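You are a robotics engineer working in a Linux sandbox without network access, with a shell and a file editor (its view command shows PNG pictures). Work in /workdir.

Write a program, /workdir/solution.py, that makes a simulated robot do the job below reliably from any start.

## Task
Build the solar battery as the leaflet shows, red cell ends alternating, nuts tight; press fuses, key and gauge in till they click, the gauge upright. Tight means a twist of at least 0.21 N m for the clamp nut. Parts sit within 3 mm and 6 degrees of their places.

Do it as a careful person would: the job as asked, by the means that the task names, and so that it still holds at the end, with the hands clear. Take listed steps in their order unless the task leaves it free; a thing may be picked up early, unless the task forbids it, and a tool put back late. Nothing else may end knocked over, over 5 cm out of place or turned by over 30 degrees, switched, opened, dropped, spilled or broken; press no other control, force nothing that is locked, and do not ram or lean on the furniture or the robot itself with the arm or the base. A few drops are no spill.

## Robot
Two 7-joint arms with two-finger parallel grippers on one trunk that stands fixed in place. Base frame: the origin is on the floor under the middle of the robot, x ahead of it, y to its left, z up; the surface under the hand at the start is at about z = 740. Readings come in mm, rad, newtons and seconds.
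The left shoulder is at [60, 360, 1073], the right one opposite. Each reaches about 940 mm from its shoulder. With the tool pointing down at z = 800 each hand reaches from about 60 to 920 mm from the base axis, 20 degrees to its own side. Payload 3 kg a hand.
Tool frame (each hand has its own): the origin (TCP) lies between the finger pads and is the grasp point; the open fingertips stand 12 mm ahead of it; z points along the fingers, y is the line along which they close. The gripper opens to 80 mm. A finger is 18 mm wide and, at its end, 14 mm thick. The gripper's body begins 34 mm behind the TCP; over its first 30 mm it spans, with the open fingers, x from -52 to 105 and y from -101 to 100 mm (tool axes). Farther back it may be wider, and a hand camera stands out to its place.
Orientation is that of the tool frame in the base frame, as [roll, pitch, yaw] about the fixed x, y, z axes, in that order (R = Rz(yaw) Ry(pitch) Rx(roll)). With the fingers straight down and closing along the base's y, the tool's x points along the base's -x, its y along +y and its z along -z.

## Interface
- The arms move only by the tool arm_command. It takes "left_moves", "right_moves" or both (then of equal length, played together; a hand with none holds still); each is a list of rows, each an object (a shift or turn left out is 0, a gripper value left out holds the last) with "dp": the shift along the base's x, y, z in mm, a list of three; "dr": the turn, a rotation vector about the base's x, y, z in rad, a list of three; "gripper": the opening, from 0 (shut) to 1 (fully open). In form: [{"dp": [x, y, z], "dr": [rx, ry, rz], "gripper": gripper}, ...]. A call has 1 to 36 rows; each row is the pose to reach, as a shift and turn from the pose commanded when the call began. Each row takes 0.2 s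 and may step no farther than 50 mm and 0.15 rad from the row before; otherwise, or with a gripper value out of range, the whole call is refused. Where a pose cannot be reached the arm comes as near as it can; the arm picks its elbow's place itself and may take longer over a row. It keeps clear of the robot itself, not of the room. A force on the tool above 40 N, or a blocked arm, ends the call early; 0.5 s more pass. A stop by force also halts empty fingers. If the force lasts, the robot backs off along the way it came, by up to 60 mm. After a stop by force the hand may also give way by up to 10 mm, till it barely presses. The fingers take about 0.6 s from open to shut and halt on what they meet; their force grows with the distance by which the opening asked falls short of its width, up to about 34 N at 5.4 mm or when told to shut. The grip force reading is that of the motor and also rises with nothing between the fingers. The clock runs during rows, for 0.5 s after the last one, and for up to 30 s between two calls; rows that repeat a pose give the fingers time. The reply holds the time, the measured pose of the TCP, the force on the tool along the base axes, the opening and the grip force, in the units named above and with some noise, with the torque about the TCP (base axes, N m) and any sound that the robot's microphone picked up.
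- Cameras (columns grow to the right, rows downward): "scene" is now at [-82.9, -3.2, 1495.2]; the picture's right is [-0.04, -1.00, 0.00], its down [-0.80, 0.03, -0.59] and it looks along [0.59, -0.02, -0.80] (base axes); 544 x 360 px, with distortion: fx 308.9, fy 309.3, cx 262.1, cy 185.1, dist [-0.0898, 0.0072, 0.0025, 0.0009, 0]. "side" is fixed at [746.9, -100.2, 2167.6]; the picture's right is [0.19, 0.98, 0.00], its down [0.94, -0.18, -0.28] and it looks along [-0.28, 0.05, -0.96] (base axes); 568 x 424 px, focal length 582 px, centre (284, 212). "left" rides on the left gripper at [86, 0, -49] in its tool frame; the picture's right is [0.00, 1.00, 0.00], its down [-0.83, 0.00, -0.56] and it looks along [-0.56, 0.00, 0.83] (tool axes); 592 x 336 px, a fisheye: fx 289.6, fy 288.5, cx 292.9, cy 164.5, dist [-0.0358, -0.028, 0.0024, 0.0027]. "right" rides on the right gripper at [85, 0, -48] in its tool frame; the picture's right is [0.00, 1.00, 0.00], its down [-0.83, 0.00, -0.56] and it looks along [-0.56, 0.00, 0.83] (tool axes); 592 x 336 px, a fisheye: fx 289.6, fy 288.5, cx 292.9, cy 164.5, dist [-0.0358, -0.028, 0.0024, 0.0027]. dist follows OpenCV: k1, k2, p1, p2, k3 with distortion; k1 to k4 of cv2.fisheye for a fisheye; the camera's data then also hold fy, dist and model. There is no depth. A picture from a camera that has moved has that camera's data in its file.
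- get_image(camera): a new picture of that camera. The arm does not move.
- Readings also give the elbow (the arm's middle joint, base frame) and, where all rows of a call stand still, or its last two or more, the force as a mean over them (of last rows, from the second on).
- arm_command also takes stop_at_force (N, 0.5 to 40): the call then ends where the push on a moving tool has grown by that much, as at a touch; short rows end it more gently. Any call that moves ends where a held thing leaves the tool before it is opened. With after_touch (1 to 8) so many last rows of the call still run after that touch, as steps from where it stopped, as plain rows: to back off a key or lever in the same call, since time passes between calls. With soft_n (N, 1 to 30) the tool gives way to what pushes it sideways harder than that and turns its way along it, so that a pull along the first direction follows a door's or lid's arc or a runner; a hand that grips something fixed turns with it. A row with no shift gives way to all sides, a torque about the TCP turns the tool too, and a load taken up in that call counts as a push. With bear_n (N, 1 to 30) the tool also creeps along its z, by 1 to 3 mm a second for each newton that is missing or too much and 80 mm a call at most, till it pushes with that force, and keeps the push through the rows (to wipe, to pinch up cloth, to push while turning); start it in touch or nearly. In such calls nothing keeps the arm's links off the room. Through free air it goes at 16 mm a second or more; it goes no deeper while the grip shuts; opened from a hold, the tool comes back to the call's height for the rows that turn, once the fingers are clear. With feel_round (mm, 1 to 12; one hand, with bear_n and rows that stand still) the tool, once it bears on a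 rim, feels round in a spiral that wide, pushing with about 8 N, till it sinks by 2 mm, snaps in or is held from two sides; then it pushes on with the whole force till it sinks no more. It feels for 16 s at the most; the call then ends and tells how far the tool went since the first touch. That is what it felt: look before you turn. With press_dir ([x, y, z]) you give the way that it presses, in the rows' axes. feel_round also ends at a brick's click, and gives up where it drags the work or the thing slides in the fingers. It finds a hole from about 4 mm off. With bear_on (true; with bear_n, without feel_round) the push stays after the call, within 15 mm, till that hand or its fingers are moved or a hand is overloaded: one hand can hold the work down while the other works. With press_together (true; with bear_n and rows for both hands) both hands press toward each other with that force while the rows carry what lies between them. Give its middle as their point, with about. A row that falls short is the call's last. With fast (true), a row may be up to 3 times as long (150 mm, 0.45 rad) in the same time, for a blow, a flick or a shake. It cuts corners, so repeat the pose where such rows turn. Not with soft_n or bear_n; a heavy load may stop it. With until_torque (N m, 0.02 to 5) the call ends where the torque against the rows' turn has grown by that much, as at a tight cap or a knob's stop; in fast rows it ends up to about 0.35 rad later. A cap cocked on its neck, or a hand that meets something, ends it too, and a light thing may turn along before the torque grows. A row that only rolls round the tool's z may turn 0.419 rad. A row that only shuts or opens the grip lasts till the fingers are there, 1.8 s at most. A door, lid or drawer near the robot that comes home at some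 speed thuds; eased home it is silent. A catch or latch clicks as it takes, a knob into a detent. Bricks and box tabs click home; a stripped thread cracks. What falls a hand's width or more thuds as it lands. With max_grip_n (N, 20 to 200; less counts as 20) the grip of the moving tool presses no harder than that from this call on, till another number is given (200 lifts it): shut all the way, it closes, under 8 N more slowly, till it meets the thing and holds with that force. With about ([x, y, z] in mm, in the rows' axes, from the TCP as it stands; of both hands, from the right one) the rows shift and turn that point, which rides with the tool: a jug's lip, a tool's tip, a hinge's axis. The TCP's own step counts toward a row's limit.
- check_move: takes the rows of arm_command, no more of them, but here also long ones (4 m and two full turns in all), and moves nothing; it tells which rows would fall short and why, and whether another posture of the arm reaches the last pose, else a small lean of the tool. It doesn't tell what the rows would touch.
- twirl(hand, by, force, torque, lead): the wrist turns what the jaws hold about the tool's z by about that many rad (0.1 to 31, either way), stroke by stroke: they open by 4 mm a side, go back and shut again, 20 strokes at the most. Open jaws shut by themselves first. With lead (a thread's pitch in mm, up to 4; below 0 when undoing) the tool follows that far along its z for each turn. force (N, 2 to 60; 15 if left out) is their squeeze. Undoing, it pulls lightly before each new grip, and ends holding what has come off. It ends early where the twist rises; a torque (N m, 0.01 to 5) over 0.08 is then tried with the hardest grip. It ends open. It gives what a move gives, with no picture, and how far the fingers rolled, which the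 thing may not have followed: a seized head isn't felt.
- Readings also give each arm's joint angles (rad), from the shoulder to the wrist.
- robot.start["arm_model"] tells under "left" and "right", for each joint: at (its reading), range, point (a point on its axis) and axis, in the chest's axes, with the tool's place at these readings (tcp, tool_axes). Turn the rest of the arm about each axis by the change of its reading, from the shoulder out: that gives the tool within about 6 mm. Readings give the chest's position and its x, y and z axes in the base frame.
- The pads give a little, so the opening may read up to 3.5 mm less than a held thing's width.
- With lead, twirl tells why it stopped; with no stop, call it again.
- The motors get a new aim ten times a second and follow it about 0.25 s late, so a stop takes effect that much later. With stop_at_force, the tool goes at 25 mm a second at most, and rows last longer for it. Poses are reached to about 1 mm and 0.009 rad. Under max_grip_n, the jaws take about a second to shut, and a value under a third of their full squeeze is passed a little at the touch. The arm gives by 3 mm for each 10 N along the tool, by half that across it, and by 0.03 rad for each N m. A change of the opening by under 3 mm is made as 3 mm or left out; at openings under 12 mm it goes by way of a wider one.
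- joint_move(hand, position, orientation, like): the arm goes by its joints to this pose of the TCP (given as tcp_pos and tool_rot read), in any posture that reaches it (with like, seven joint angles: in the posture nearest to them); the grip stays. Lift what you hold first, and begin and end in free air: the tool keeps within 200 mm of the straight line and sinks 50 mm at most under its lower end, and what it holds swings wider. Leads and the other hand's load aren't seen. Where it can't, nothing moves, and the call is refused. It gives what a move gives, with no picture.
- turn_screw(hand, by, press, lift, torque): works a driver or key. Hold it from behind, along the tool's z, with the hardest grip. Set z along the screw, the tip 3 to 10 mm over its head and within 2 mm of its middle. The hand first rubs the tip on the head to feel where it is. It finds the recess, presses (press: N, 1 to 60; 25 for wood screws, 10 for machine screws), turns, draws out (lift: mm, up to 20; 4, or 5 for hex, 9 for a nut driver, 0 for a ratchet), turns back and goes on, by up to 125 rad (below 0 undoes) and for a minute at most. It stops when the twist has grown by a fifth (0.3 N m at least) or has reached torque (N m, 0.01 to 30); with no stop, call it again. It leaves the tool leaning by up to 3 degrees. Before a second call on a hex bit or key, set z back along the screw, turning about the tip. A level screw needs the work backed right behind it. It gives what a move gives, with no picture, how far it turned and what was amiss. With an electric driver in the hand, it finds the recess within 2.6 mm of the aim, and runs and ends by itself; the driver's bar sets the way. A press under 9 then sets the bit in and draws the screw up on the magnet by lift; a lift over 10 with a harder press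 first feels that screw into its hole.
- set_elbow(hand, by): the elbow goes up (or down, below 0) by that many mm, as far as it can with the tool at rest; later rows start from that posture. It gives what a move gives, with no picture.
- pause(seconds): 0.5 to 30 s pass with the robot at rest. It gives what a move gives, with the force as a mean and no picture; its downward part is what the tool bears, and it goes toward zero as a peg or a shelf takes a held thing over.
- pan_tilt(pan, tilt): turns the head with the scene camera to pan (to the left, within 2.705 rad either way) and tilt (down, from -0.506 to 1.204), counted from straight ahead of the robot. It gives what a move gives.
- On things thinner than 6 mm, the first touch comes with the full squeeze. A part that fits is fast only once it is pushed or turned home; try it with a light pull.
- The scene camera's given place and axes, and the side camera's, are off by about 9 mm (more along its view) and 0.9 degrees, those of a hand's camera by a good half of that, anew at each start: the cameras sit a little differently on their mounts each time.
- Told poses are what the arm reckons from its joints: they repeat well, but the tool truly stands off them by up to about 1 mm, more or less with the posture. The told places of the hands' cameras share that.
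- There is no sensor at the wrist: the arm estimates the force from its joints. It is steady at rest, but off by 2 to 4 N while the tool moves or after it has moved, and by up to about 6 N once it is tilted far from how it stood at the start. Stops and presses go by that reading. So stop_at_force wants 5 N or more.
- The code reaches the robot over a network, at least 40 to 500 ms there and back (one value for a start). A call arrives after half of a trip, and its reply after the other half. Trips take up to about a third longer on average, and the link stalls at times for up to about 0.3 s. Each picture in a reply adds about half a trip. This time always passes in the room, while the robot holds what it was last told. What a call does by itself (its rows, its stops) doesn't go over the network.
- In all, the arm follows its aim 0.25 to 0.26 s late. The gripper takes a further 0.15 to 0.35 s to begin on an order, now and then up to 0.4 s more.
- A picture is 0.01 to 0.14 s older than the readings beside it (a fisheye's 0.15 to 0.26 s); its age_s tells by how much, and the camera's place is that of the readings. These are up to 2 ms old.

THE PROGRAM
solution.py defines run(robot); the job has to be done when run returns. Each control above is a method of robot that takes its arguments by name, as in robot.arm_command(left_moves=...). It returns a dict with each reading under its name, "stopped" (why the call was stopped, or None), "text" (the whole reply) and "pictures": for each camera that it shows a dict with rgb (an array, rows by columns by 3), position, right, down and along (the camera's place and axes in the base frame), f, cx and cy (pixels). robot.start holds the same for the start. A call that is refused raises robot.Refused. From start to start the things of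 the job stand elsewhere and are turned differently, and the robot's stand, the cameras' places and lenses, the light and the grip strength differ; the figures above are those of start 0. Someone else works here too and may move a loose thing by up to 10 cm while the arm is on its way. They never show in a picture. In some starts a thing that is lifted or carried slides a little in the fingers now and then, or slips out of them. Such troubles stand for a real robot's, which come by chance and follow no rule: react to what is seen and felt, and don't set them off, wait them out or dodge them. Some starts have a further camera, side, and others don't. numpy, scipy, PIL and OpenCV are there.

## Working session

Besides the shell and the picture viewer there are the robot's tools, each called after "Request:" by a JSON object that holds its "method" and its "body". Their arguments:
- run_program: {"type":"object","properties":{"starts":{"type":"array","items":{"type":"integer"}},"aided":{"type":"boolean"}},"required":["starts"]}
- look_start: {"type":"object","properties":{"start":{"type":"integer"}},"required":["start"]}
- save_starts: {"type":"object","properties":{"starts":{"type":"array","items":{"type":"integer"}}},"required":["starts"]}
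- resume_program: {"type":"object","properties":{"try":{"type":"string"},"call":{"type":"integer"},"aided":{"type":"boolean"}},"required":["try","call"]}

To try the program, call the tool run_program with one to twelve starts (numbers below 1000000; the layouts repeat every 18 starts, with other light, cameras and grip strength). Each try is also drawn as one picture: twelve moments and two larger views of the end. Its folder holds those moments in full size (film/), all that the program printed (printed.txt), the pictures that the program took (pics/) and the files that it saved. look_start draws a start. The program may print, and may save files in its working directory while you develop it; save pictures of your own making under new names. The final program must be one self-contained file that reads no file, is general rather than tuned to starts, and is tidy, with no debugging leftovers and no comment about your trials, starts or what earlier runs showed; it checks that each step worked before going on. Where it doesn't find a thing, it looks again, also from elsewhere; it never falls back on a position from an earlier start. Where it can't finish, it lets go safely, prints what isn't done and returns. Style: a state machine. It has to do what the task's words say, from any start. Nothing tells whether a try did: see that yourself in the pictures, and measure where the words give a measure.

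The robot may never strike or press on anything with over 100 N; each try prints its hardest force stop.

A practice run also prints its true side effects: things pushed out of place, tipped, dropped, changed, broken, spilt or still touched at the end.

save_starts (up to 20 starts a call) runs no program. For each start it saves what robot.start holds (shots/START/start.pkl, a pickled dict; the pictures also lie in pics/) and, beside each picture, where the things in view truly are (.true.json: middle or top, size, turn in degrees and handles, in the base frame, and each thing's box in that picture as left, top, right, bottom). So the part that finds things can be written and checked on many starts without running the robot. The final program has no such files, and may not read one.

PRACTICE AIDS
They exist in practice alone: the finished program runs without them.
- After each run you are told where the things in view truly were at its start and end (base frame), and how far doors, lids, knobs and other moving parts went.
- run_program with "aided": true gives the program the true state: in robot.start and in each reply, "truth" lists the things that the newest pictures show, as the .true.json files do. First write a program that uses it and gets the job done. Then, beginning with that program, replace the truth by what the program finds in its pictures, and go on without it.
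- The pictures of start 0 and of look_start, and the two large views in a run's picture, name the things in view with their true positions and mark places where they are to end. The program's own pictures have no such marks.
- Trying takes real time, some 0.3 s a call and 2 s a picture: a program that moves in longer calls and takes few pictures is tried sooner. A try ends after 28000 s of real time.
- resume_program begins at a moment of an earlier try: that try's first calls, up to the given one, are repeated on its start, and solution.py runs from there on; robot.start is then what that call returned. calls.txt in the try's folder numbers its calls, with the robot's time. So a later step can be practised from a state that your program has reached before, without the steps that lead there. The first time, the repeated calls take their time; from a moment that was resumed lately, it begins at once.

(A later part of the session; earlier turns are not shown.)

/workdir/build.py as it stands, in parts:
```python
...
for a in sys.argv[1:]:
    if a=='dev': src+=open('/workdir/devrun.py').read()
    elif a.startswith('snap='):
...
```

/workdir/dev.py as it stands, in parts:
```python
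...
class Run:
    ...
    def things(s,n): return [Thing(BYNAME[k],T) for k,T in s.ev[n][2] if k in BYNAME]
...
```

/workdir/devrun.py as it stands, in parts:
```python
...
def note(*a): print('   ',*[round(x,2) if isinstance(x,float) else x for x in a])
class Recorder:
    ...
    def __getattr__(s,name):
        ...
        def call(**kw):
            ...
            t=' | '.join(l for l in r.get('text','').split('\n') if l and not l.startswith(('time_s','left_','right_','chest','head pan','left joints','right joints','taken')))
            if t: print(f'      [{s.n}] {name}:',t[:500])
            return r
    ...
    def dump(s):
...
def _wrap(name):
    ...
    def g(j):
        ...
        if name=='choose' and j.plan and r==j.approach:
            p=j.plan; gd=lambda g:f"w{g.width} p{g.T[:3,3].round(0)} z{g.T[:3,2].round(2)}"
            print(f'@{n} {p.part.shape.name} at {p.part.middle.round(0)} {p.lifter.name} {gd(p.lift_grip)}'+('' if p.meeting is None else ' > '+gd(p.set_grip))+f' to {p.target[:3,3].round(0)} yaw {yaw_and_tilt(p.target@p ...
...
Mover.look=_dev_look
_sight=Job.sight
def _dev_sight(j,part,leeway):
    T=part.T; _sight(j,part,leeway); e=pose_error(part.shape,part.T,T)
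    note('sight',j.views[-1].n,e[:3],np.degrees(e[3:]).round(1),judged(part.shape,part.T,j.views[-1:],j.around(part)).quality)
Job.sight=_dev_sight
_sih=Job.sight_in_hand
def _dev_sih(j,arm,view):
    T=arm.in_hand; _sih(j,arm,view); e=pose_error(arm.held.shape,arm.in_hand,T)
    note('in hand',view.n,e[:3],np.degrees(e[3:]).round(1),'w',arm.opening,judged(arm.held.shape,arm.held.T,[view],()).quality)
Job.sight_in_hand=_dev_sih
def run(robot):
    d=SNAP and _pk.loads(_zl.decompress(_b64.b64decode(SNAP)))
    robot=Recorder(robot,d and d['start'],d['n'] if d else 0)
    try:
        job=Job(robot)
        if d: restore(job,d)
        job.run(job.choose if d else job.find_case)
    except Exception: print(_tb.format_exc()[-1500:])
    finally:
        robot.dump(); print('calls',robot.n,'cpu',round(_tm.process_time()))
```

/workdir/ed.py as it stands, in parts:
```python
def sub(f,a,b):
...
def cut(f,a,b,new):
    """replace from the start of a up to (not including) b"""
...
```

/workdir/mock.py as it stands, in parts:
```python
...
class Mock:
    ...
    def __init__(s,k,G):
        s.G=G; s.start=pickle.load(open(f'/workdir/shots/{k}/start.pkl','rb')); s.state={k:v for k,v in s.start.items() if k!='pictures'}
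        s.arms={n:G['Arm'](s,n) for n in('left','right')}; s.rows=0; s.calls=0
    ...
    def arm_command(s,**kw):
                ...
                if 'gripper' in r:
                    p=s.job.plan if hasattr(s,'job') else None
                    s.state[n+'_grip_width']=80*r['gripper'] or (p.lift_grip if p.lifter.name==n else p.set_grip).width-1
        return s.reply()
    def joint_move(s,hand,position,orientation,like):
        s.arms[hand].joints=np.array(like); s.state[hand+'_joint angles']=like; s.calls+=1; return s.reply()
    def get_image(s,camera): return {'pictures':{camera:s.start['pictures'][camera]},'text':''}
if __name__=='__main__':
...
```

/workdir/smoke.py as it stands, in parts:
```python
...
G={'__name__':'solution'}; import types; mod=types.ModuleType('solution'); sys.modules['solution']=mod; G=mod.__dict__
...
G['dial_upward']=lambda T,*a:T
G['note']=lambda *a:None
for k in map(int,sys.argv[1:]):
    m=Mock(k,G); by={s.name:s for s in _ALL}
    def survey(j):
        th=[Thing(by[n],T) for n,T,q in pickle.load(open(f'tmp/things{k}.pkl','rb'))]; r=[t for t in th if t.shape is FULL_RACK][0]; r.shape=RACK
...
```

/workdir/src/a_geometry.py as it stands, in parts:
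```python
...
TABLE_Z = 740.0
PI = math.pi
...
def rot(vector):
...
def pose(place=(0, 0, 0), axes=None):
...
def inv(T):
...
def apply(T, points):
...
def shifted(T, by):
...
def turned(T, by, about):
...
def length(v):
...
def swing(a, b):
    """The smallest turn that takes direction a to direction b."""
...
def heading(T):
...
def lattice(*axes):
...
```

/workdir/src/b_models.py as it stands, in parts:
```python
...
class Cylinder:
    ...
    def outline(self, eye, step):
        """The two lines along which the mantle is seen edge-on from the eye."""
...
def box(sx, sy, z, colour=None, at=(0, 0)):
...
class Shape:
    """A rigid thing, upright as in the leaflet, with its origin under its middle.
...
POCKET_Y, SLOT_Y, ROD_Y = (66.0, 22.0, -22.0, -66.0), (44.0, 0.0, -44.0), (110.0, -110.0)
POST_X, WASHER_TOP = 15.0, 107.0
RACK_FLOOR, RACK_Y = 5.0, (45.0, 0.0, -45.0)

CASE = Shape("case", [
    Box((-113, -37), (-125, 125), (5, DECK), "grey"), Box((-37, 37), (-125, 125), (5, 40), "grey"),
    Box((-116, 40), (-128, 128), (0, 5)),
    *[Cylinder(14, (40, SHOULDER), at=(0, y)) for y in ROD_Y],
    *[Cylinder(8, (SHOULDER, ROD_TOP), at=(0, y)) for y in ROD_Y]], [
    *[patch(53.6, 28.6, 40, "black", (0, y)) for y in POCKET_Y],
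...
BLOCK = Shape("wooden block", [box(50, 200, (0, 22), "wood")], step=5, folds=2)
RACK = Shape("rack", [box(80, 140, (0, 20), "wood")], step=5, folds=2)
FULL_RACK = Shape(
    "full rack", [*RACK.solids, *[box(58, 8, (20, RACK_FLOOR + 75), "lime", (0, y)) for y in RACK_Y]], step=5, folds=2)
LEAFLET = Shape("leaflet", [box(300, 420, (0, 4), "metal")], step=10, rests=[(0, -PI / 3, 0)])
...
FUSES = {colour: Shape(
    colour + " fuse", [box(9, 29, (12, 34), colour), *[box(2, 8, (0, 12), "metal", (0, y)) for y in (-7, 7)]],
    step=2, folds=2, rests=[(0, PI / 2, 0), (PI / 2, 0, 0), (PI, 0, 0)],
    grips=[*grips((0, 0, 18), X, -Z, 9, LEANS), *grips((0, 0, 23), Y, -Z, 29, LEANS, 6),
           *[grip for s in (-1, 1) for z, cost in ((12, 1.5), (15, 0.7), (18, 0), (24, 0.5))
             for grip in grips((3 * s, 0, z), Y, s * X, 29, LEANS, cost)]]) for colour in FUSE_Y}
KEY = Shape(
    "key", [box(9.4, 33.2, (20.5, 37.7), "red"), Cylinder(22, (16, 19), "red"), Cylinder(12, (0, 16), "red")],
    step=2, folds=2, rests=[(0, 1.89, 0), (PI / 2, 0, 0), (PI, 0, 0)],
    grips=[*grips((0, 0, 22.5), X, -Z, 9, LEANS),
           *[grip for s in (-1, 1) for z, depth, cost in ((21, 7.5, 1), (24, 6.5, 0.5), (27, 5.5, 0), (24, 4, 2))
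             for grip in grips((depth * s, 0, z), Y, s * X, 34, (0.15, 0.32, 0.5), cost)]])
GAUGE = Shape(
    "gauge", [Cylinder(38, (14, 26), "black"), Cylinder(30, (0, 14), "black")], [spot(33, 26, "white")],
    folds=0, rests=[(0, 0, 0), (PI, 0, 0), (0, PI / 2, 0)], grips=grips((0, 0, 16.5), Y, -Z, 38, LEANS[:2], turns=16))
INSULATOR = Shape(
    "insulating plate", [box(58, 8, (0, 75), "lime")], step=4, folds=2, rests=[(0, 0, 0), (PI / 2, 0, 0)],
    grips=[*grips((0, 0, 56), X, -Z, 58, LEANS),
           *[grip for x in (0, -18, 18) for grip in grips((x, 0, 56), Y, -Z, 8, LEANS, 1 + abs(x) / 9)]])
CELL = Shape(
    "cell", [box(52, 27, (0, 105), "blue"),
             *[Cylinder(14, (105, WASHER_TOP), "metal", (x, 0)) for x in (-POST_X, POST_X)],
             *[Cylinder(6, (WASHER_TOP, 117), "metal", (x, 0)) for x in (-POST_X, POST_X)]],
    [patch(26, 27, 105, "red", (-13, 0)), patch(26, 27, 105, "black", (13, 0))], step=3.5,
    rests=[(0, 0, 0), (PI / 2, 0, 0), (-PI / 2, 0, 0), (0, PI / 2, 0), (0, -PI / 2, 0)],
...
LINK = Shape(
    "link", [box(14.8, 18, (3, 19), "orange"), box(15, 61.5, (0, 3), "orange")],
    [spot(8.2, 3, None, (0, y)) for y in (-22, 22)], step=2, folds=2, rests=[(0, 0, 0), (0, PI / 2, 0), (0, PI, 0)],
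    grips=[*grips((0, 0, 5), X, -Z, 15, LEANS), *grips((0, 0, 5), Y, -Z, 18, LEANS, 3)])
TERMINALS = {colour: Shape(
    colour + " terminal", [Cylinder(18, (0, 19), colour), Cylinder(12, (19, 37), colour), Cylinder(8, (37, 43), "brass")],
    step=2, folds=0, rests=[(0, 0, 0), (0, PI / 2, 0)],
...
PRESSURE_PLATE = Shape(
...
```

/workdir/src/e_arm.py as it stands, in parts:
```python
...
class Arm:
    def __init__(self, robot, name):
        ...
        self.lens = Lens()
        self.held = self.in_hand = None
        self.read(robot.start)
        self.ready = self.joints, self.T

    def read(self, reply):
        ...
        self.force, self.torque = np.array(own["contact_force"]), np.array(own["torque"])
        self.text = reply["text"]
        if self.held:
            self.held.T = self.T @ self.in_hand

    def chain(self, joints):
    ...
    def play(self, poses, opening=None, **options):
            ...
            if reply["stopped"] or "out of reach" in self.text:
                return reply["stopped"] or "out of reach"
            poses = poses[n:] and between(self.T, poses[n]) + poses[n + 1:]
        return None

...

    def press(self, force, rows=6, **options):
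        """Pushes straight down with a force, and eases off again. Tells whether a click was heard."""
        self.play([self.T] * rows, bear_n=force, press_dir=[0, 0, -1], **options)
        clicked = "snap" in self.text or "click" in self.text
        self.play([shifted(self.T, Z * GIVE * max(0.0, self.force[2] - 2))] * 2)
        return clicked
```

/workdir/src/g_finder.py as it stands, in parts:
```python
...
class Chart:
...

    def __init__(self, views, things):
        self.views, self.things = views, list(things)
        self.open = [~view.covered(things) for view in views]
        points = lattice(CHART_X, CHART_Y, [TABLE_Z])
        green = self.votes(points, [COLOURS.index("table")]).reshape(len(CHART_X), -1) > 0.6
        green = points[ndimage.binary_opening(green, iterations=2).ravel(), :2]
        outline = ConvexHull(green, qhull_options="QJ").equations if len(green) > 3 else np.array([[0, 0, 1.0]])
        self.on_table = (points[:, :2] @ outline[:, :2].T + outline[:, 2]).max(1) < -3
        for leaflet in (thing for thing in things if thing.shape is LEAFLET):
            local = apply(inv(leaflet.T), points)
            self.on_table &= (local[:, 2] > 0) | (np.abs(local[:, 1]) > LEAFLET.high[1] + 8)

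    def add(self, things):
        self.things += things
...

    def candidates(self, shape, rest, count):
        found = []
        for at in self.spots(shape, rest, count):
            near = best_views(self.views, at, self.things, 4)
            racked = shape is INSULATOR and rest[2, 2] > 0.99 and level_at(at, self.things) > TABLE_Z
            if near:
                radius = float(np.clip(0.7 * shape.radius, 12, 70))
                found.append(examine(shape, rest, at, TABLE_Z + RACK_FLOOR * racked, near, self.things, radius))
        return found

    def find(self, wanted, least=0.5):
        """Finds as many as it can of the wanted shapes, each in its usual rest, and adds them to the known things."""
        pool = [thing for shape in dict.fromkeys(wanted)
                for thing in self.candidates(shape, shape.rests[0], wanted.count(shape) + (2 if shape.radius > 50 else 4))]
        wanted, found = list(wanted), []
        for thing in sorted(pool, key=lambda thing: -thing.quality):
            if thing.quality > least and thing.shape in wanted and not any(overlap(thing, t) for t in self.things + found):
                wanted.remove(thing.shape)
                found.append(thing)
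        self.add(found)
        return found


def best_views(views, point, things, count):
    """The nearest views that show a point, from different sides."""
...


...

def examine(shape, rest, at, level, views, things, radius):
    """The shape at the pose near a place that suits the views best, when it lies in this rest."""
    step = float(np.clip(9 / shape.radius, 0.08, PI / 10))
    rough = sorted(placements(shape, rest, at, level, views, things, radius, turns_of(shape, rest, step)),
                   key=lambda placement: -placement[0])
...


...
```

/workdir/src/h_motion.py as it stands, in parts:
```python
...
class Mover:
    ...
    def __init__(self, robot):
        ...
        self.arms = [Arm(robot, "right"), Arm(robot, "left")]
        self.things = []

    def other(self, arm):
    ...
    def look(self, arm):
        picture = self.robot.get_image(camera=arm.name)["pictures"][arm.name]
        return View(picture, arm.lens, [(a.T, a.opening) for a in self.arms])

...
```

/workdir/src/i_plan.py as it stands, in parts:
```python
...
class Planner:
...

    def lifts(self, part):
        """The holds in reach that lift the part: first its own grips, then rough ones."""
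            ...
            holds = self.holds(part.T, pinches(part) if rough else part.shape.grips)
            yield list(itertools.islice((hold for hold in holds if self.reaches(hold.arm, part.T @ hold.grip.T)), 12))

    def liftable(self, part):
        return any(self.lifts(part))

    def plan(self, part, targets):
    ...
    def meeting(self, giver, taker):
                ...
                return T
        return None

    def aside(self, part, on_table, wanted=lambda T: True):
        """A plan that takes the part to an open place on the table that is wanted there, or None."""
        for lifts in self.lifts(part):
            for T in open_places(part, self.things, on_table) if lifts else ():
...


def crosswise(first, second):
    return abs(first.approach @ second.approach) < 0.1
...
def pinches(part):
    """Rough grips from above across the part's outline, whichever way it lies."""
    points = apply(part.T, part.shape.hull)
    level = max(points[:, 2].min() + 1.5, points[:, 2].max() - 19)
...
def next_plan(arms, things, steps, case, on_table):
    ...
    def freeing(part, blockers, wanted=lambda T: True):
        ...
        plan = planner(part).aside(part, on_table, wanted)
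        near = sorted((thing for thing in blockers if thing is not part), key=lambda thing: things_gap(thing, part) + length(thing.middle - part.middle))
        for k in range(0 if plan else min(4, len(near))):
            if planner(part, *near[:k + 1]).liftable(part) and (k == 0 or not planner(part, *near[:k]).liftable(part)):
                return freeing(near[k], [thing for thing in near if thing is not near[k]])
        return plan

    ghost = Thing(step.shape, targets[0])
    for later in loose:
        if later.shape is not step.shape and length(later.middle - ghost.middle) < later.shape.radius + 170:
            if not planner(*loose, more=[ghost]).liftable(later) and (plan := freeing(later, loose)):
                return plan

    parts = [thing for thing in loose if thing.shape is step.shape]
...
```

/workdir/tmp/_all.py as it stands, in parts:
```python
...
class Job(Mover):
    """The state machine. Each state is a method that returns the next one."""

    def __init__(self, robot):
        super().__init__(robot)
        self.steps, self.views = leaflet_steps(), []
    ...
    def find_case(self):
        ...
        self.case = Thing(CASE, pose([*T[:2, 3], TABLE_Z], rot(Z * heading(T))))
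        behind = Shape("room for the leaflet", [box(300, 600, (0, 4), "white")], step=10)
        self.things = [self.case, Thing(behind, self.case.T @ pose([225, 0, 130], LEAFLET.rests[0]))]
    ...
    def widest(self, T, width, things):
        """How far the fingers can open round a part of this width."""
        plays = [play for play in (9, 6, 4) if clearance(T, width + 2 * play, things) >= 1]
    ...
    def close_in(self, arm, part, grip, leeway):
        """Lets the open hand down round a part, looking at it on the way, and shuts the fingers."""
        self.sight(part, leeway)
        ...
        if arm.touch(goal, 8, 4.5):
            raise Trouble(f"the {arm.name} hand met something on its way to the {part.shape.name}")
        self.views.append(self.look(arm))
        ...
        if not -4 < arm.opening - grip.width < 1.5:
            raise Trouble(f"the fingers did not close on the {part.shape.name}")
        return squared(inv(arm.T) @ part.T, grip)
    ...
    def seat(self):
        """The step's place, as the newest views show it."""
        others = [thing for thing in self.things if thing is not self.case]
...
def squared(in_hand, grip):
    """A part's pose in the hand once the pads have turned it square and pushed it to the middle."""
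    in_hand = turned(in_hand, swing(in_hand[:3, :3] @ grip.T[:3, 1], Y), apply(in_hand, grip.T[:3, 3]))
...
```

```bash
cd /workdir && python3 - <<'E'
from ed import *
sub('src/i_plan.py','''    def liftable(self, part):
        return any(self.lifts(part))
''','''    def ease(self, part):
        """2 if one of its own grips lifts the part, 1 if only a rough one does, else 0."""
        return next((2 - k for k, lifts in enumerate(self.lifts(part, 1)) if lifts), 0)
''')
sub('src/i_plan.py','def lifts(self, part):','def lifts(self, part, most):')
sub('src/i_plan.py','part.T @ hold.grip.T)), 12))','part.T @ hold.grip.T)), most))')
sub('src/i_plan.py','for lifts in self.lifts(part):','for lifts in self.lifts(part, 16):')
sub('src/i_plan.py','''    """Rough grips from above across the part's outline, whichever way it lies."""
''','''    """Rough grips from above across a small part's outline, whichever way it lies."""
    if part.shape.radius > 50:
        return []
''')
sub('src/i_plan.py','''        near = sorted((thing for thing in blockers if thing is not part), key=lambda thing: things_gap(thing, part) + length(thing.middle - part.middle))
        for k in range(0 if plan else min(4, len(near))):
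            if planner(part, *near[:k + 1]).liftable(part) and (k == 0 or not planner(part, *near[:k]).liftable(part)):
                return freeing(near[k], [thing for thing in near if thing is not near[k]])
        return plan
''','''        near = sorted((thing for thing in blockers if thing is not part),
                      key=lambda thing: things_gap(thing, part) + length(thing.middle - part.middle))
        if not plan and not planner(part).ease(part):
            for k, blocker in enumerate(near[:4]):
                if planner(part, *near[:k + 1]).ease(part):
                    return freeing(blocker, near)
        return plan
''')
sub('src/i_plan.py','''            if not planner(*loose, more=[ghost]).liftable(later) and (plan := freeing(later, loose)):
                return plan
''','''            ease = planner(*loose, more=[ghost]).ease(later)
            if ease < 2 and ease < planner(*loose).ease(later) and (plan := freeing(later, loose)):
                return plan
''')

# ---- arm
sub('src/e_arm.py','''        self.held = self.in_hand = None
''','''        self.held = self.grip = self.in_hand = self.seen_in_hand = None
        self.clicks = 0
''')
sub('src/e_arm.py','''        self.text = reply["text"]
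''','''        self.text = reply["text"]
        self.clicks += any(line.startswith("heard") and ("snap" in line or "click" in line) for line in self.text.split("\\n"))
''')
cut('src/e_arm.py','    def press(self',None,'''    def press(self, force, rows=6, **options):
        """Pushes straight down with a force, and eases off again."""
        self.play([self.T] * rows, bear_n=force, press_dir=[0, 0, -1], **options)
        self.play([shifted(self.T, Z * GIVE * max(0.0, self.force[2] - 2))] * 2)

    def twirl(self, by, torque):
        """Screws what stands between the fingers down, or up if by is below 0. Tells whether the torque was reached."""
        reply = self.robot.twirl(hand=self.name, by=by, force=20, torque=torque, lead=math.copysign(PITCH, by))
        self.read(reply)
        return "torque asked" in (reply["stopped"] or "")

    def has_lost(self):
        """Whether the fingers have closed over the place of what they held."""
        return self.opening < (4 if self.grip.rough else self.grip.width - 5)
''')
sub('src/b_models.py','POST_X, WASHER_TOP = 15.0, 107.0\n','POST_X, WASHER_TOP, PITCH = 15.0, 107.0, 1.25\n')

# ---- finder
cut('src/g_finder.py','    def candidates(','def best_views','''    def candidates(self, shape, rest, count):
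        found = []
        for at in self.spots(shape, rest, count):
            near = best_views(self.views, at, self.things, 4)
            racked = shape is INSULATOR and rest[2, 2] > 0.99 and level_at(at, self.things) > TABLE_Z
            if near:
                found.append(examine(shape, rest, at, TABLE_Z + RACK_FLOOR * racked, near, self.things))
        return found

    def find(self, wanted, rests=1, least=0.5):
        """Finds as many as it can of the wanted shapes, in their first rests, and adds them to the known things."""
        pool = [thing for shape in dict.fromkeys(wanted) for rest in shape.rests[:rests]
                for thing in self.candidates(shape, rest, wanted.count(shape) + (2 if shape.radius > 50 else 4))]
        wanted, found = list(wanted), []
        for thing in sorted(pool, key=lambda thing: -thing.quality):
            if thing.quality > least and thing.shape in wanted and not any(overlap(thing, t) for t in self.things + found):
                wanted.remove(thing.shape)
                found.append(thing)
        self.add(found)
        return found


''')
sub('src/g_finder.py','''def examine(shape, rest, at, level, views, things, radius):
    """The shape at the pose near a place that suits the views best, when it lies in this rest."""
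    step = float(np.clip(9 / shape.radius, 0.08, PI / 10))
''','''def examine(shape, rest, at, level, views, things):
    """The shape at the pose near a place that suits the views best, when it lies in this rest."""
    step, radius = float(np.clip(9 / shape.radius, 0.08, PI / 10)), float(np.clip(0.7 * shape.radius, 12, 70))
''')
sub('src/g_finder.py','''    def __init__(self, views, things):
        self.views, self.things = views, list(things)
        self.open = [~view.covered(things) for view in views]
        points = lattice(CHART_X, CHART_Y, [TABLE_Z])
''','''    def __init__(self, views, things, on_table=None):
        self.views, self.things = views, list(things)
        self.open = [~view.covered(things) for view in views]
        self.on_table = self.table_top() if on_table is None else on_table

    def table_top(self):
        """Which points of the chart are on the table and not behind the leaflet."""
        points = lattice(CHART_X, CHART_Y, [TABLE_Z])
''')
sub('src/g_finder.py','''        self.on_table = (points[:, :2] @ outline[:, :2].T + outline[:, 2]).max(1) < -3
        for leaflet in (thing for thing in things if thing.shape is LEAFLET):
            local = apply(inv(leaflet.T), points)
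            self.on_table &= (local[:, 2] > 0) | (np.abs(local[:, 1]) > LEAFLET.high[1] + 8)
''','''        on_table = (points[:, :2] @ outline[:, :2].T + outline[:, 2]).max(1) < -3
        for leaflet in (thing for thing in self.things if thing.shape is LEAFLET):
            local = apply(inv(leaflet.T), points)
            on_table &= (local[:, 2] > 0) | (np.abs(local[:, 1]) > LEAFLET.high[1] + 8)
        return on_table
''')
E
cat > src/j_job.py <<'E'


# ---------------------------------------------------------------- the job

SURVEY_SPOTS = [(-200, 400), (-40, 400), (130, 400), (130, 140), (-40, 140), (-200, 140)]
CASE_VIEWS = [(290, 0.9, 0.55), (290, 0.0, 0.7), (270, -1.2, 0.35), (250, -2.5, 0.2)]
NEAR = Leeway((6, 6, 2), (0.01, 0.01, 0.15))
SIGHTED = Leeway((4, 4, 2), (0.004, 0.004, 0.03))
MOST_TROUBLES, TIGHT = 7, 0.3


class Job(Mover):
    """The state machine. Each state is a method that returns the next one.

    clues are the places at which things were last known that have to be looked for again.
    """

    def __init__(self, robot):
        super().__init__(robot)
        self.steps, self.views, self.clues = leaflet_steps(), [], []
        self.step = self.steps[0]
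        self.plan = self.on_table = None

    def run(self, state):
        while state:
            try:
                state = state()
            except (Trouble, self.robot.Refused) as trouble:
                print(f"{self.step.shape.name}: {trouble}")
                self.step.troubles += 1
                state = self.recover if self.step.troubles < MOST_TROUBLES + 3 else None

    # ------------------------------------------------------------ knowing where things are

    def find_case(self):
        T = find_case(View(self.robot.start["pictures"]["scene"], Lens()))
        self.case = Thing(CASE, pose([*T[:2, 3], TABLE_Z], rot(Z * heading(T))))
        behind = Shape("room for the leaflet", [box(300, 600, (0, 4), "white")], step=10)
        self.things = [self.case, Thing(behind, self.case.T @ pose([225, 0, 130], LEAFLET.rests[0]))]
        return self.survey

    def look_over_table(self, arm):
        views = [self.look_at(arm, apply(self.case.T, [x, arm.side * y, 0]), 300,
                              (0, -0.5 * arm.side, 0.5 * arm.side), (0.15, 0.35, 0.55, 0.75)) for x, y in SURVEY_SPOTS]
        return [view for view in views if view]

    def survey(self):
        views = []
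        for arm in self.arms:
            own = self.look_over_table(arm)
            own += [self.look_at(arm, apply(self.case.T, [-40, 0, 35]), distance, arm.side * yaw * np.array([1, 0.8, 0.6]),
                                 (lean, lean + 0.2, lean - 0.2)) for distance, yaw, lean in CASE_VIEWS]
            own = [view for view in own if view]
            self.case.T = calibrate_on_case(arm.lens, own[-7:]).T
            views += own
        self.case.T = fit(CASE, shifted(self.case.T, Z * (TABLE_Z - self.case.T[2, 3])), views, STANDING, reaches=(3, 2, 1.5))
        chart = Chart(views, [self.case, find_leaflet(views, self.case)])
        chart.find([PRESSURE_PLATE, FULL_RACK, BLOCK] + [CELL] * 4)
        chart.find([LINK] * 3 + [GAUGE, KEY, NUT, NUT, *FUSES.values()])
        chart.find(list(TERMINALS.values()))
        self.things, self.on_table = chart.things, chart.on_table
        for thing in list(self.things):
            if thing.shape is FULL_RACK:
                thing.shape = RACK
                self.things += [Thing(INSULATOR, thing.T @ pose([0, y, RACK_FLOOR])) for y in RACK_Y]
        self.discover(views)
        return self.choose

    def missing(self):
        return list((Counter(step.shape for step in self.steps) - Counter(thing.shape for thing in self.things)).elements())

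    def discover(self, views):
        """Adds the missing parts that the views show, however they lie."""
        if self.missing():
            self.things += Chart(views, self.things, self.on_table).find(self.missing(), rests=9)
        for gauge in (thing for thing in self.things if thing.shape is GAUGE and not thing.fitted):
            others = self.around(gauge)
            if near := best_views(views, gauge.middle, others, 4):
                gauge.T = dial_upward(gauge.T, near, others)

    def lose(self, thing):
        self.things.remove(thing)
        self.clues.append(np.r_[thing.middle[:2], TABLE_Z])

    def search(self):
        views = []
        while self.clues:
            clue = self.clues.pop()
            arm = min(self.arms, key=lambda arm: length(clue - arm.pivots[0]))
            views += [self.look_at(arm, clue, 290, yaw + np.array([0, 0.4, -0.4]), (0.3, 0.1, 0.5)) for yaw in (-1.1, 0, 1.1)]
        views = [view for view in views if view]
        self.discover(views)
        for arm in self.arms:
            if self.missing():
                views += self.look_over_table(arm)
                self.discover(views)
        if self.step.shape in self.missing():
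            raise Trouble("it is nowhere to be seen")
        return self.choose

    # ------------------------------------------------------------ taking a part

    def choose(self):
        todo = [step for step in self.steps if not step.part]
        if not todo or todo[0].troubles >= MOST_TROUBLES:
            return self.finish
        self.step, self.plan = todo[0], None
        if self.clues or self.step.shape in self.missing():
            return self.search
        self.plan = next_plan(self.arms, self.things, todo, self.case, self.on_table)
        if not self.plan:
            raise Trouble("no hand can take it to its place")
        return self.approach

    def widest(self, T, width, things):
        """How far the fingers can open round a part of this width."""
        plays = [play for play in (9, 6, 4) if clearance(T, width + 2 * play, things) >= 1]
        return min(width + 2 * max(plays, default=LEAST_PLAY), FULL_OPENING)

    def approach(self):
        part, hold = self.plan.part, self.plan.holds[0]
        planned, others = part.T, self.around(part)
        opening = self.widest(part.T @ hold.grip.T, hold.grip.width, others)
        if not self.go(hold.arm, [shifted(part.T @ hold.grip.T, Z * HOVER)], opening):
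            raise Trouble(f"there is no way to the {part.shape.name}")
        self.views = [self.look(hold.arm)]
        self.sight(part, NEAR)
        off = pose_error(part.shape, part.T, planned)
        return self.grasp if length(off[:3]) < 6 and length(off[3:]) < 0.2 else self.choose

    def sight(self, part, leeway, least=0.5):
        """Fits the part to the newest views."""
        others = self.around(part)
        T = fit(part.shape, part.T, self.views, leeway, others, (6, 5, 4, 3, 2, 2, 1.5))
        if judged(part.shape, T, self.views[-2:], others).quality < least:
            raise Trouble(f"the {part.shape.name} is not where it was")
        part.T = dial_upward(T, self.views, others) if part.shape is GAUGE else T

    def close_in(self, hold, part, leeway, lowest):
        """Lets the open hand down round a part, looking at it on the way, and shuts the fingers."""
        arm, grip = hold.arm, hold.grip
        arm.line(shifted(part.T @ grip.T, Z * 40))
        self.views.append(self.look(arm))
        self.sight(part, leeway)
        goal = part.T @ grip.T
        goal[2, 3] = max(goal[2, 3], lowest)
        arm.line(shifted(goal, Z * 32))
        if arm.touch(goal, 8, 4.5):
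            raise Trouble(f"the {arm.name} hand met something on its way to the {part.shape.name}")
        self.views.append(self.look(arm))
        self.sight(part, leeway, 0.3)
        arm.grip = grip
        arm.fingers(0)
        if arm.has_lost() or arm.opening > grip.width + 1.5:
            raise Trouble(f"the fingers did not close on the {part.shape.name}")
        arm.held, arm.in_hand = part, squared(inv(arm.T) @ part.T, grip)

    def watch(self, arm):
        """Looks at the part in the hand. Returns the view."""
        part, view = arm.held, self.look(arm)
        if arm.has_lost():
            raise Trouble(f"the {part.shape.name} has slipped out of the hand")
        part.T = fit(part.shape, part.T, [view], Leeway((0.3, 1, 0.05), (0.002, 0.002, 0.002), arm.T[:3, :3]), (), (3, 2, 1.5, 1.5))
        arm.in_hand = inv(arm.T) @ part.T
        return view

    def grasp(self):
        part, hold = self.plan.part, self.plan.holds[0]
        level = max(TABLE_Z, foot_of(part))
        self.close_in(hold, part, NEAR, (part.T @ hold.grip.T)[2, 3] + level - foot_of(part) - 0.5)
        self.watch(hold.arm)
        hold.arm.line(shifted(hold.arm.T, Z * HOVER), shift=25)
        return self.hand_over if len(self.plan.holds) > 1 else self.carry

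    def hand_over(self):
        part, (first, second) = self.plan.part, self.plan.holds[:2]
        giver, taker = first.arm, second.arm
        if not self.go(giver, [second.meeting @ inv(giver.in_hand)]):
            raise Trouble("there is no way to the meeting place")
        self.watch(giver)
        if not self.go(taker, [shifted(part.T @ second.grip.T, Z * 90)], second.grip.width + 10):
            raise Trouble("there is no way to the meeting place")
        self.views, leeway = [self.look(taker)], Leeway((4, 4, 4), (0.05, 0.05, 0.05))
        self.sight(part, leeway)
        self.close_in(second, part, leeway, TABLE_Z)
        giver.held = None
        self.plan.holds.pop(0)
        giver.fingers(first.grip.width + 10)
        giver.line(giver.T @ pose(-Z * 70), shift=20)
        self.watch(taker)
        self.park(giver, giver.side * self.case.T[1, 3] + 120)
        return self.hand_over if len(self.plan.holds) > 1 else self.carry

    # ------------------------------------------------------------ setting it down

    def carry(self):
        arm, part, step = self.plan.holds[0].arm, self.plan.part, self.step
        fitting = part.shape is step.shape and length(self.plan.target[:3, 3] - apply(self.case.T, step.place[:3, 3])) < 1
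        if not self.go(arm, [shifted(self.plan.target @ inv(arm.in_hand), Z * (70 + step.entry * fitting))]):
            raise Trouble(f"there is no way to the place of the {part.shape.name}")
        self.views = [self.watch(arm)]
        return self.insert if fitting else self.put_down

    def put_down(self):
        arm, part = self.plan.holds[0].arm, self.plan.part
        arm.line(shifted(self.plan.target @ inv(arm.in_hand), Z * 12), shift=25)
        arm.touch(shifted(arm.T, -Z * 18), 6, 1.5)
        self.release(arm)
        self.lose(part)
        self.discover(self.views)
        if part.shape not in self.missing():
            self.clues.pop()
        return self.choose

    def release(self, arm):
        """Lets go and rises, with a view from down there and one from above."""
        part, arm.held = arm.held, None
        arm.fingers(self.widest(arm.T, arm.grip.width, self.around(part)))
        self.views = [self.look(arm)]
        arm.line(shifted(arm.T, Z * 75), shift=20)
        self.views.append(self.look(arm))

    def seat(self):
        """The step's place, as the newest views show it."""
        others = [thing for thing in self.things if thing is not self.case]
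        frame = fit(CASE, self.case.T, self.views, SIGHTED, others, (5, 4, 3, 2, 2, 1.5))
        note("case", pose_error(CASE, frame, self.case.T)[:3], edge_match(CASE, frame, self.views, others))
        seat = frame @ inv(self.case.T) @ self.plan.target
        if self.step.shape is LINK or self.step.shape in TERMINALS.values():
            posts = []
            for cell in (thing for thing in self.things if thing.shape is CELL):
                if abs(apply(inv(self.case.T), cell.middle)[1] - self.step.place[1, 3]) < 33:
                    T = fit(CELL, frame @ inv(self.case.T) @ cell.T, self.views, Leeway((1, 1, 1), (0.01, 0.01, 0.02)),
                            [thing for thing in self.things if thing is not cell], (4, 3, 2, 2, 1.5))
                    both = apply(T, [(x, 0, WASHER_TOP) for x in (-POST_X, POST_X)])
                    posts.append(both[length(both - seat[:3, 3]).argmin()])
            seat = pose(np.mean(posts, 0), seat[:3, :3])
        return seat

    def insert(self):
        arm, step = self.plan.holds[0].arm, self.step
        arm.line(shifted(self.seat() @ inv(arm.in_hand), Z * (step.entry + 18)), shift=25)
        self.views.append(self.watch(arm))
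        self.place = self.seat()
        goal, clicks = self.place @ inv(arm.in_hand), arm.clicks

        def height():
            return arm.T[2, 3] - goal[2, 3]

        arm.line(shifted(goal, Z * (step.entry + 4)))
        arm.touch(shifted(goal, -Z * 8), 7, 2)
        note("sunk", arm.T[:3, 3] - goal[:3, 3], arm.force)
        if height() > step.entry - 3:
            arm.press(10, 3, feel_round=3)
            note("felt", arm.T[:3, 3] - goal[:3, 3], arm.force)
        if height() > step.entry - 3:
            raise Trouble("it does not go in")
        if step.ending == "screw":
            return self.tighten
        if step.ending == "click" or height() > 4:
            arm.press(28 if step.ending == "click" else 12)
            note("pressed", arm.T[:3, 3] - goal[:3, 3], arm.force)
        if height() > 4 or (step.ending == "click" and arm.clicks == clicks):
            raise Trouble("it does not go home")
        self.release(arm)
        return self.check

    def tighten(self):
        arm, nut = self.plan.holds[0].arm, self.plan.part
        goal, arm.held = self.place @ inv(arm.in_hand), None
        for _ in range(4):
            tight = arm.twirl(22, TIGHT)
            height = arm.T[2, 3] - goal[2, 3]
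            note("twirl", tight, arm.T[:3, 3] - goal[:3, 3])
            arm.line(shifted(goal, Z * max(height, 0.0)))
            if tight:
                break
        else:
            raise Trouble("it does not come tight")
        arm.held, arm.in_hand = nut, inv(arm.T) @ self.place
        self.release(arm)
        return self.check

    def check(self):
        part, others = self.plan.part, self.around(self.plan.part)
        seat = self.seat()
        T = fit(part.shape, seat, self.views, Leeway((3, 3, 3), (0.05, 0.05, 0.05)), others)
        off, quality = pose_error(part.shape, T, seat), judged(part.shape, T, self.views, others).quality
        note("check", off[:3], np.degrees(off[3:]).round(1), quality)
        if part.shape is GAUGE:
            note("dial", np.degrees(heading(inv(seat) @ dial_upward(T, self.views, others))))
        if quality < 0.35:
            raise Trouble("it does not sit in its place")
        part.T, part.fitted, self.step.part = self.plan.target, True, part
        return self.choose

    # ------------------------------------------------------------ when something went wrong

    def recover(self):
        """Frees the hands. A part that is still held is put down, any other one is looked for."""
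        plan, self.plan = self.plan, None
        if plan:
            self.step.setbacks.update(hold.grip for hold in plan.holds[:2])
        for arm in self.arms:
            if arm.held and arm.has_lost():
                arm.held = None
            if not arm.held and arm.grip and arm.opening < arm.grip.width + 3:
                arm.fingers(arm.grip.width + 6)
        for arm in sorted(self.arms, key=lambda arm: arm.T[2, 2]):
            if not arm.held or arm.T[2, 2] < -0.8:
                arm.line(self.cruising(arm, shifted(arm.T, Z * 70 * (arm.T[2, 3] < 1100)), 0), shift=20)
        for arm in self.arms:
            if arm.held:
                self.plan = Planner(self.arms, self.around(), Counter()).unload(arm, self.on_table)
                return self.carry
        if plan and plan.part in self.things:
            self.lose(plan.part)
        return self.choose

    def finish(self):
        for arm in self.arms:
            self.park(arm, 100)
        left = [step.shape.name for step in self.steps if not step.part]
        print("not done: " + ", ".join(left) if left else "the battery is built")


def squared(in_hand, grip):
    """A part's pose in the hand once the pads have turned it square and pushed it to the middle."""
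    in_hand = turned(in_hand, swing(in_hand[:3, :3] @ grip.T[:3, 1], Y), apply(in_hand, grip.T[:3, 3]))
    return shifted(in_hand, -Y * apply(in_hand, grip.T[:3, 3])[1])


def run(robot):
    job = Job(robot)
    job.run(job.find_case)
E
python3 - <<'E'
import sys; sys.path.insert(0,'/workdir')
from ed import *
sub('src/i_plan.py','''def crosswise(first, second):''','''    def unload(self, arm, on_table):
        """A plan that sets what the arm holds down on an open place."""
        hanging = Thing(arm.held.shape, pose(arm.held.T[:3, 3], arm.grip.hanging))
        for T in open_places(hanging, self.things, on_table):
            if self.crowding(T @ inv(arm.in_hand), arm.grip.width) < math.inf and self.reaches(arm, T @ inv(arm.in_hand)):
                return Plan(arm.held, [Hold(arm, arm.grip, 0)], T)
        raise Trouble(f"there is no room to put the {arm.held.shape.name} down")


def crosswise(first, second):''')
sub('src/i_plan.py','''        return None


    def unload''','''        return None

    def unload''')
sub('src/h_motion.py','''        self.things = []
''','''        self.case, self.things = None, []
''')
cut('devrun.py','            p=j.plan; gd=','        return r\n    g.__name__','''            p=j.plan; gd=lambda g:f"w{g.width:.0f} p{g.T[:3,3].round(0)} z{g.T[:3,2].round(2)}"+' rough'*g.rough
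            print(f'@{n} {p.part.shape.name} at {p.part.middle.round(0)} {p.holds[0].arm.name} '+' > '.join(gd(h.grip) for h in p.holds)+f' to {p.target[:3,3].round(0)} yaw {yaw_and_tilt(p.target@p.holds[-1].grip.T)[0]:.1f} cpu {_tm.process_time():.0f}')
''')
cut('devrun.py','_sight=Job.sight','def run(robot)','''_sight=Job.sight
def _dev_sight(j,part,leeway,*a):
    T=part.T
    try: _sight(j,part,leeway,*a)
    finally:
        e=pose_error(part.shape,part.T,T)
        note('sight',j.views[-1].n,e[:3].round(1),np.degrees(e[3:]).round(1),judged(part.shape,part.T,j.views[-2:],j.around(part)).quality)
Job.sight=_dev_sight
_sih=Job.watch
def _dev_sih(j,arm):
    view=_sih(j,arm); p=arm.held
    F=fit(p.shape,p.T,[view],Leeway((5,.5,5),(.003,.2,.003),arm.T[:3,:3]),(),(8,6,4,3,2,1.5,1.5)); e=pose_error(p.shape,inv(arm.T)@F,arm.in_hand)
    note('in hand',view.n,e[:3].round(1),np.degrees(e[4]).round(1),'w',arm.opening,judged(p.shape,p.T,[view],()).quality,judged(p.shape,F,[view],()).quality); return view
Job.watch=_dev_sih
_disc=Job.discover
def _dev_disc(j,views):
    old=list(j.things); _disc(j,views)
    for t in j.things:
        if t not in old: note('FOUND',t.shape.name,t.middle.round(0),'up',t.T[2,:3].round(2),t.quality)
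    if j.missing(): note('MISSING',[s.name for s in j.missing()])
Job.discover=_dev_disc
''')
sub('devrun.py',"if t: print(f'      [{s.n}] {name}:',t[:500])","""for a,b in (('the force on the tool changed by as much as was asked',''),('; the commanded pose now lies on the row\\'s line, as far along as the tool got',''),('; the commanded pose is now the measured one',''),('tool went since the first touch','went')): t=t.replace(a,b)
            if t and not t.endswith('hand): '): print(f'      [{s.n}] {name}:',t[:300])""")
sub('devrun.py',"        robot.dump(); print('calls',robot.n,'cpu',round(_tm.process_time()))","        robot.dump(); print('.'*1500); print('calls',robot.n,'cpu',round(_tm.process_time()),'done',sum(s.part is not None for s in job.steps),'troubles',[(s.shape.name,s.troubles) for s in job.steps if s.troubles])")
sub('mock.py',"""                    p=s.job.plan if hasattr(s,'job') else None
                    s.state[n+'_grip_width']=80*r['gripper'] or (p.lift_grip if p.lifter.name==n else p.set_grip).width-1
""","""                    s.state[n+'_grip_width']=80*r['gripper'] or s.job.arms[n=='left'].grip.width-1
        if 'bear_n' in kw: return dict(s.reply(),text='heard: snap')
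""")
sub('mock.py',"    def get_image(","    def twirl(s,**kw): return dict(s.reply(),stopped='the twist at the wrist rose to the torque asked for')\n    def get_image(")
sub('smoke.py',"G['note']=lambda *a:None","""G['note']=lambda *a:None
G['judged']=lambda s,T,*a:Thing(s,T,quality=0.9)
def _discover(j,views): j.things.append(j.plan.part); j.plan.part.T=j.plan.target
Job.discover=_discover""")
E
export OMP_NUM_THREADS=1 OPENBLAS_NUM_THREADS=1; python3 build.py dev && python3 smoke.py 6 2>&1 | tail -32 | cut -c1-200
```

```text
@0 red fuse at [ 522. -357.  744.] right w29 p[-11.   0.  14.] z[0.96 0.   0.3 ] > w9 p[ 0. -1. 33.] z[ 0.    0.43 -0.9 ] to [491.  96. 760.] yaw -1.6 cpu 2
      [32] arm_command: heard: snap
@37 blue fuse at [ 349. -431.  745.] right w29 p[-11.   0.  17.] z[0.96 0.   0.3 ] > w9 p[ 0.  0. 30.] z[ 0.  0. -1.] to [491.  50. 760.] yaw -1.6 cpu 2
      [70] arm_command: heard: snap
@75 pressure plate at [389.  40. 746.] left w54 p[  0. -12.  15.] z[ 0.    0.15 -0.99] to [320.  20. 740.] yaw -1.6 cpu 3
@93 yellow fuse at [ 706. -314.  744.] right w29 p[-10.   0.  12.] z[0.99 0.   0.15] > w9 p[ 0.  0. 30.] z[ 0.  0. -1.] to [490.   4. 760.] yaw -1.6 cpu 4
      [129] arm_command: heard: snap
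@134 key at [ 619. -150.  750.] right w41 p[-5. -0. 18.] z[0.95 0.15 0.28] rough to [ 407. -228.  756.] yaw 1.0 cpu 5
@153 key at [ 420. -240.  750.] right w34 p[-8.  0. 23.] z[0.95 0.   0.31] > w9 p[ 0.  0. 34.] z[ 0.  0. -1.] to [490. -48. 756.] yaw -1.6 cpu 6
      [184] arm_command: heard: snap
@189 gauge at [ 341. -221.  753.] left w38 p[ 0.  0. 28.] z[ 0.  0. -1.] to [ 490. -102.  758.] yaw -0.8 cpu 7
      [207] arm_command: heard: snap
@212 insulating plate at [590. 249. 782.] left w8 p[19.  0. 70.] z[-0.3  -0.   -0.96] to [571.  42. 748.] yaw -0.0 cpu 8
@232 insulating plate at [573. 207. 782.] left w58 p[-0.  0. 69.] z[ 0.   -0.15 -0.99] to [570.  -2. 748.] yaw -1.6 cpu 8
@254 insulating plate at [606. 291. 782.] left w58 p[ 0.  0. 69.] z[ 0.   -0.15 -0.99] to [570. -46. 748.] yaw -1.6 cpu 9
@274 cell at [652.  68. 798.] left w52 p[ 0.  0. 96.] z[ 0.  0. -1.] to [571.  64. 748.] yaw -1.6 cpu 10
@294 cell at [621. 389. 798.] left w52 p[-0.  1. 98.] z[ 0.   -0.3  -0.96] to [570.  20. 748.] yaw -1.6 cpu 11
@314 cell at [436. 364. 798.] left w52 p[ 0.  0. 96.] z[ 0.  0. -1.] to [570. -24. 748.] yaw -1.6 cpu 11
@334 cell at [404. 274. 798.] right w52 p[ 0.  0. 96.] z[ 0.  0. -1.] to [570. -68. 748.] yaw 1.6 cpu 12
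@355 link at [ 523. -264.  749.] right w15 p[ 0.  0. 17.] z[ 0.  0. -1.] to [586.  42. 855.] yaw 1.6 cpu 12
@375 link at [ 353. -358.  749.] right w15 p[ 0. -0. 18.] z[ 0.    0.15 -0.99] to [555.  -2. 855.] yaw 1.6 cpu 12
@395 link at [ 792. -252.  749.] right w18 p[-0.  0. 18.] z[ 0.15  0.   -0.99] to [ 740. -280.  740.] yaw 1.6 cpu 13
@413 link at [ 740. -280.  750.] right w15 p[-0.  1. 20.] z[ 0.   -0.43 -0.9 ] to [585. -46. 855.] yaw 1.6 cpu 13
@433 red terminal at [ 579. -419.  762.] right w12 p[ 0.  0. 35.] z[ 0.  0. -1.] to [556.  64. 855.] yaw -0.0 cpu 14
@453 black terminal at [ 455. -360.  762.] right w12 p[ 0.  0. 35.] z[ 0.  0. -1.] to [555. -68. 855.] yaw -0.0 cpu 15
@473 pressure plate at [320.  20. 746.] right w54 p[ 0.  0. 14.] z[ 0.  0. -1.] to [570.  -2. 875.] yaw 1.6 cpu 15
@495 nut at [ 713. -435.  748.] right w30 p[ 0.  0. 17.] z[ 0.  0. -1.] to [571. 108. 887.] yaw -0.0 cpu 15
@517 nut at [ 372. -301.  748.] left w30 p[ 0.  0. 17.] z[ 0.  0. -1.] to [ 570. -112.  887.] yaw -0.5 cpu 16
the battery is built
........................................................................................................................................................................................................
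calls 542 cpu 16 done 20 troubles []
start 6 calls 339 rows 2562
```

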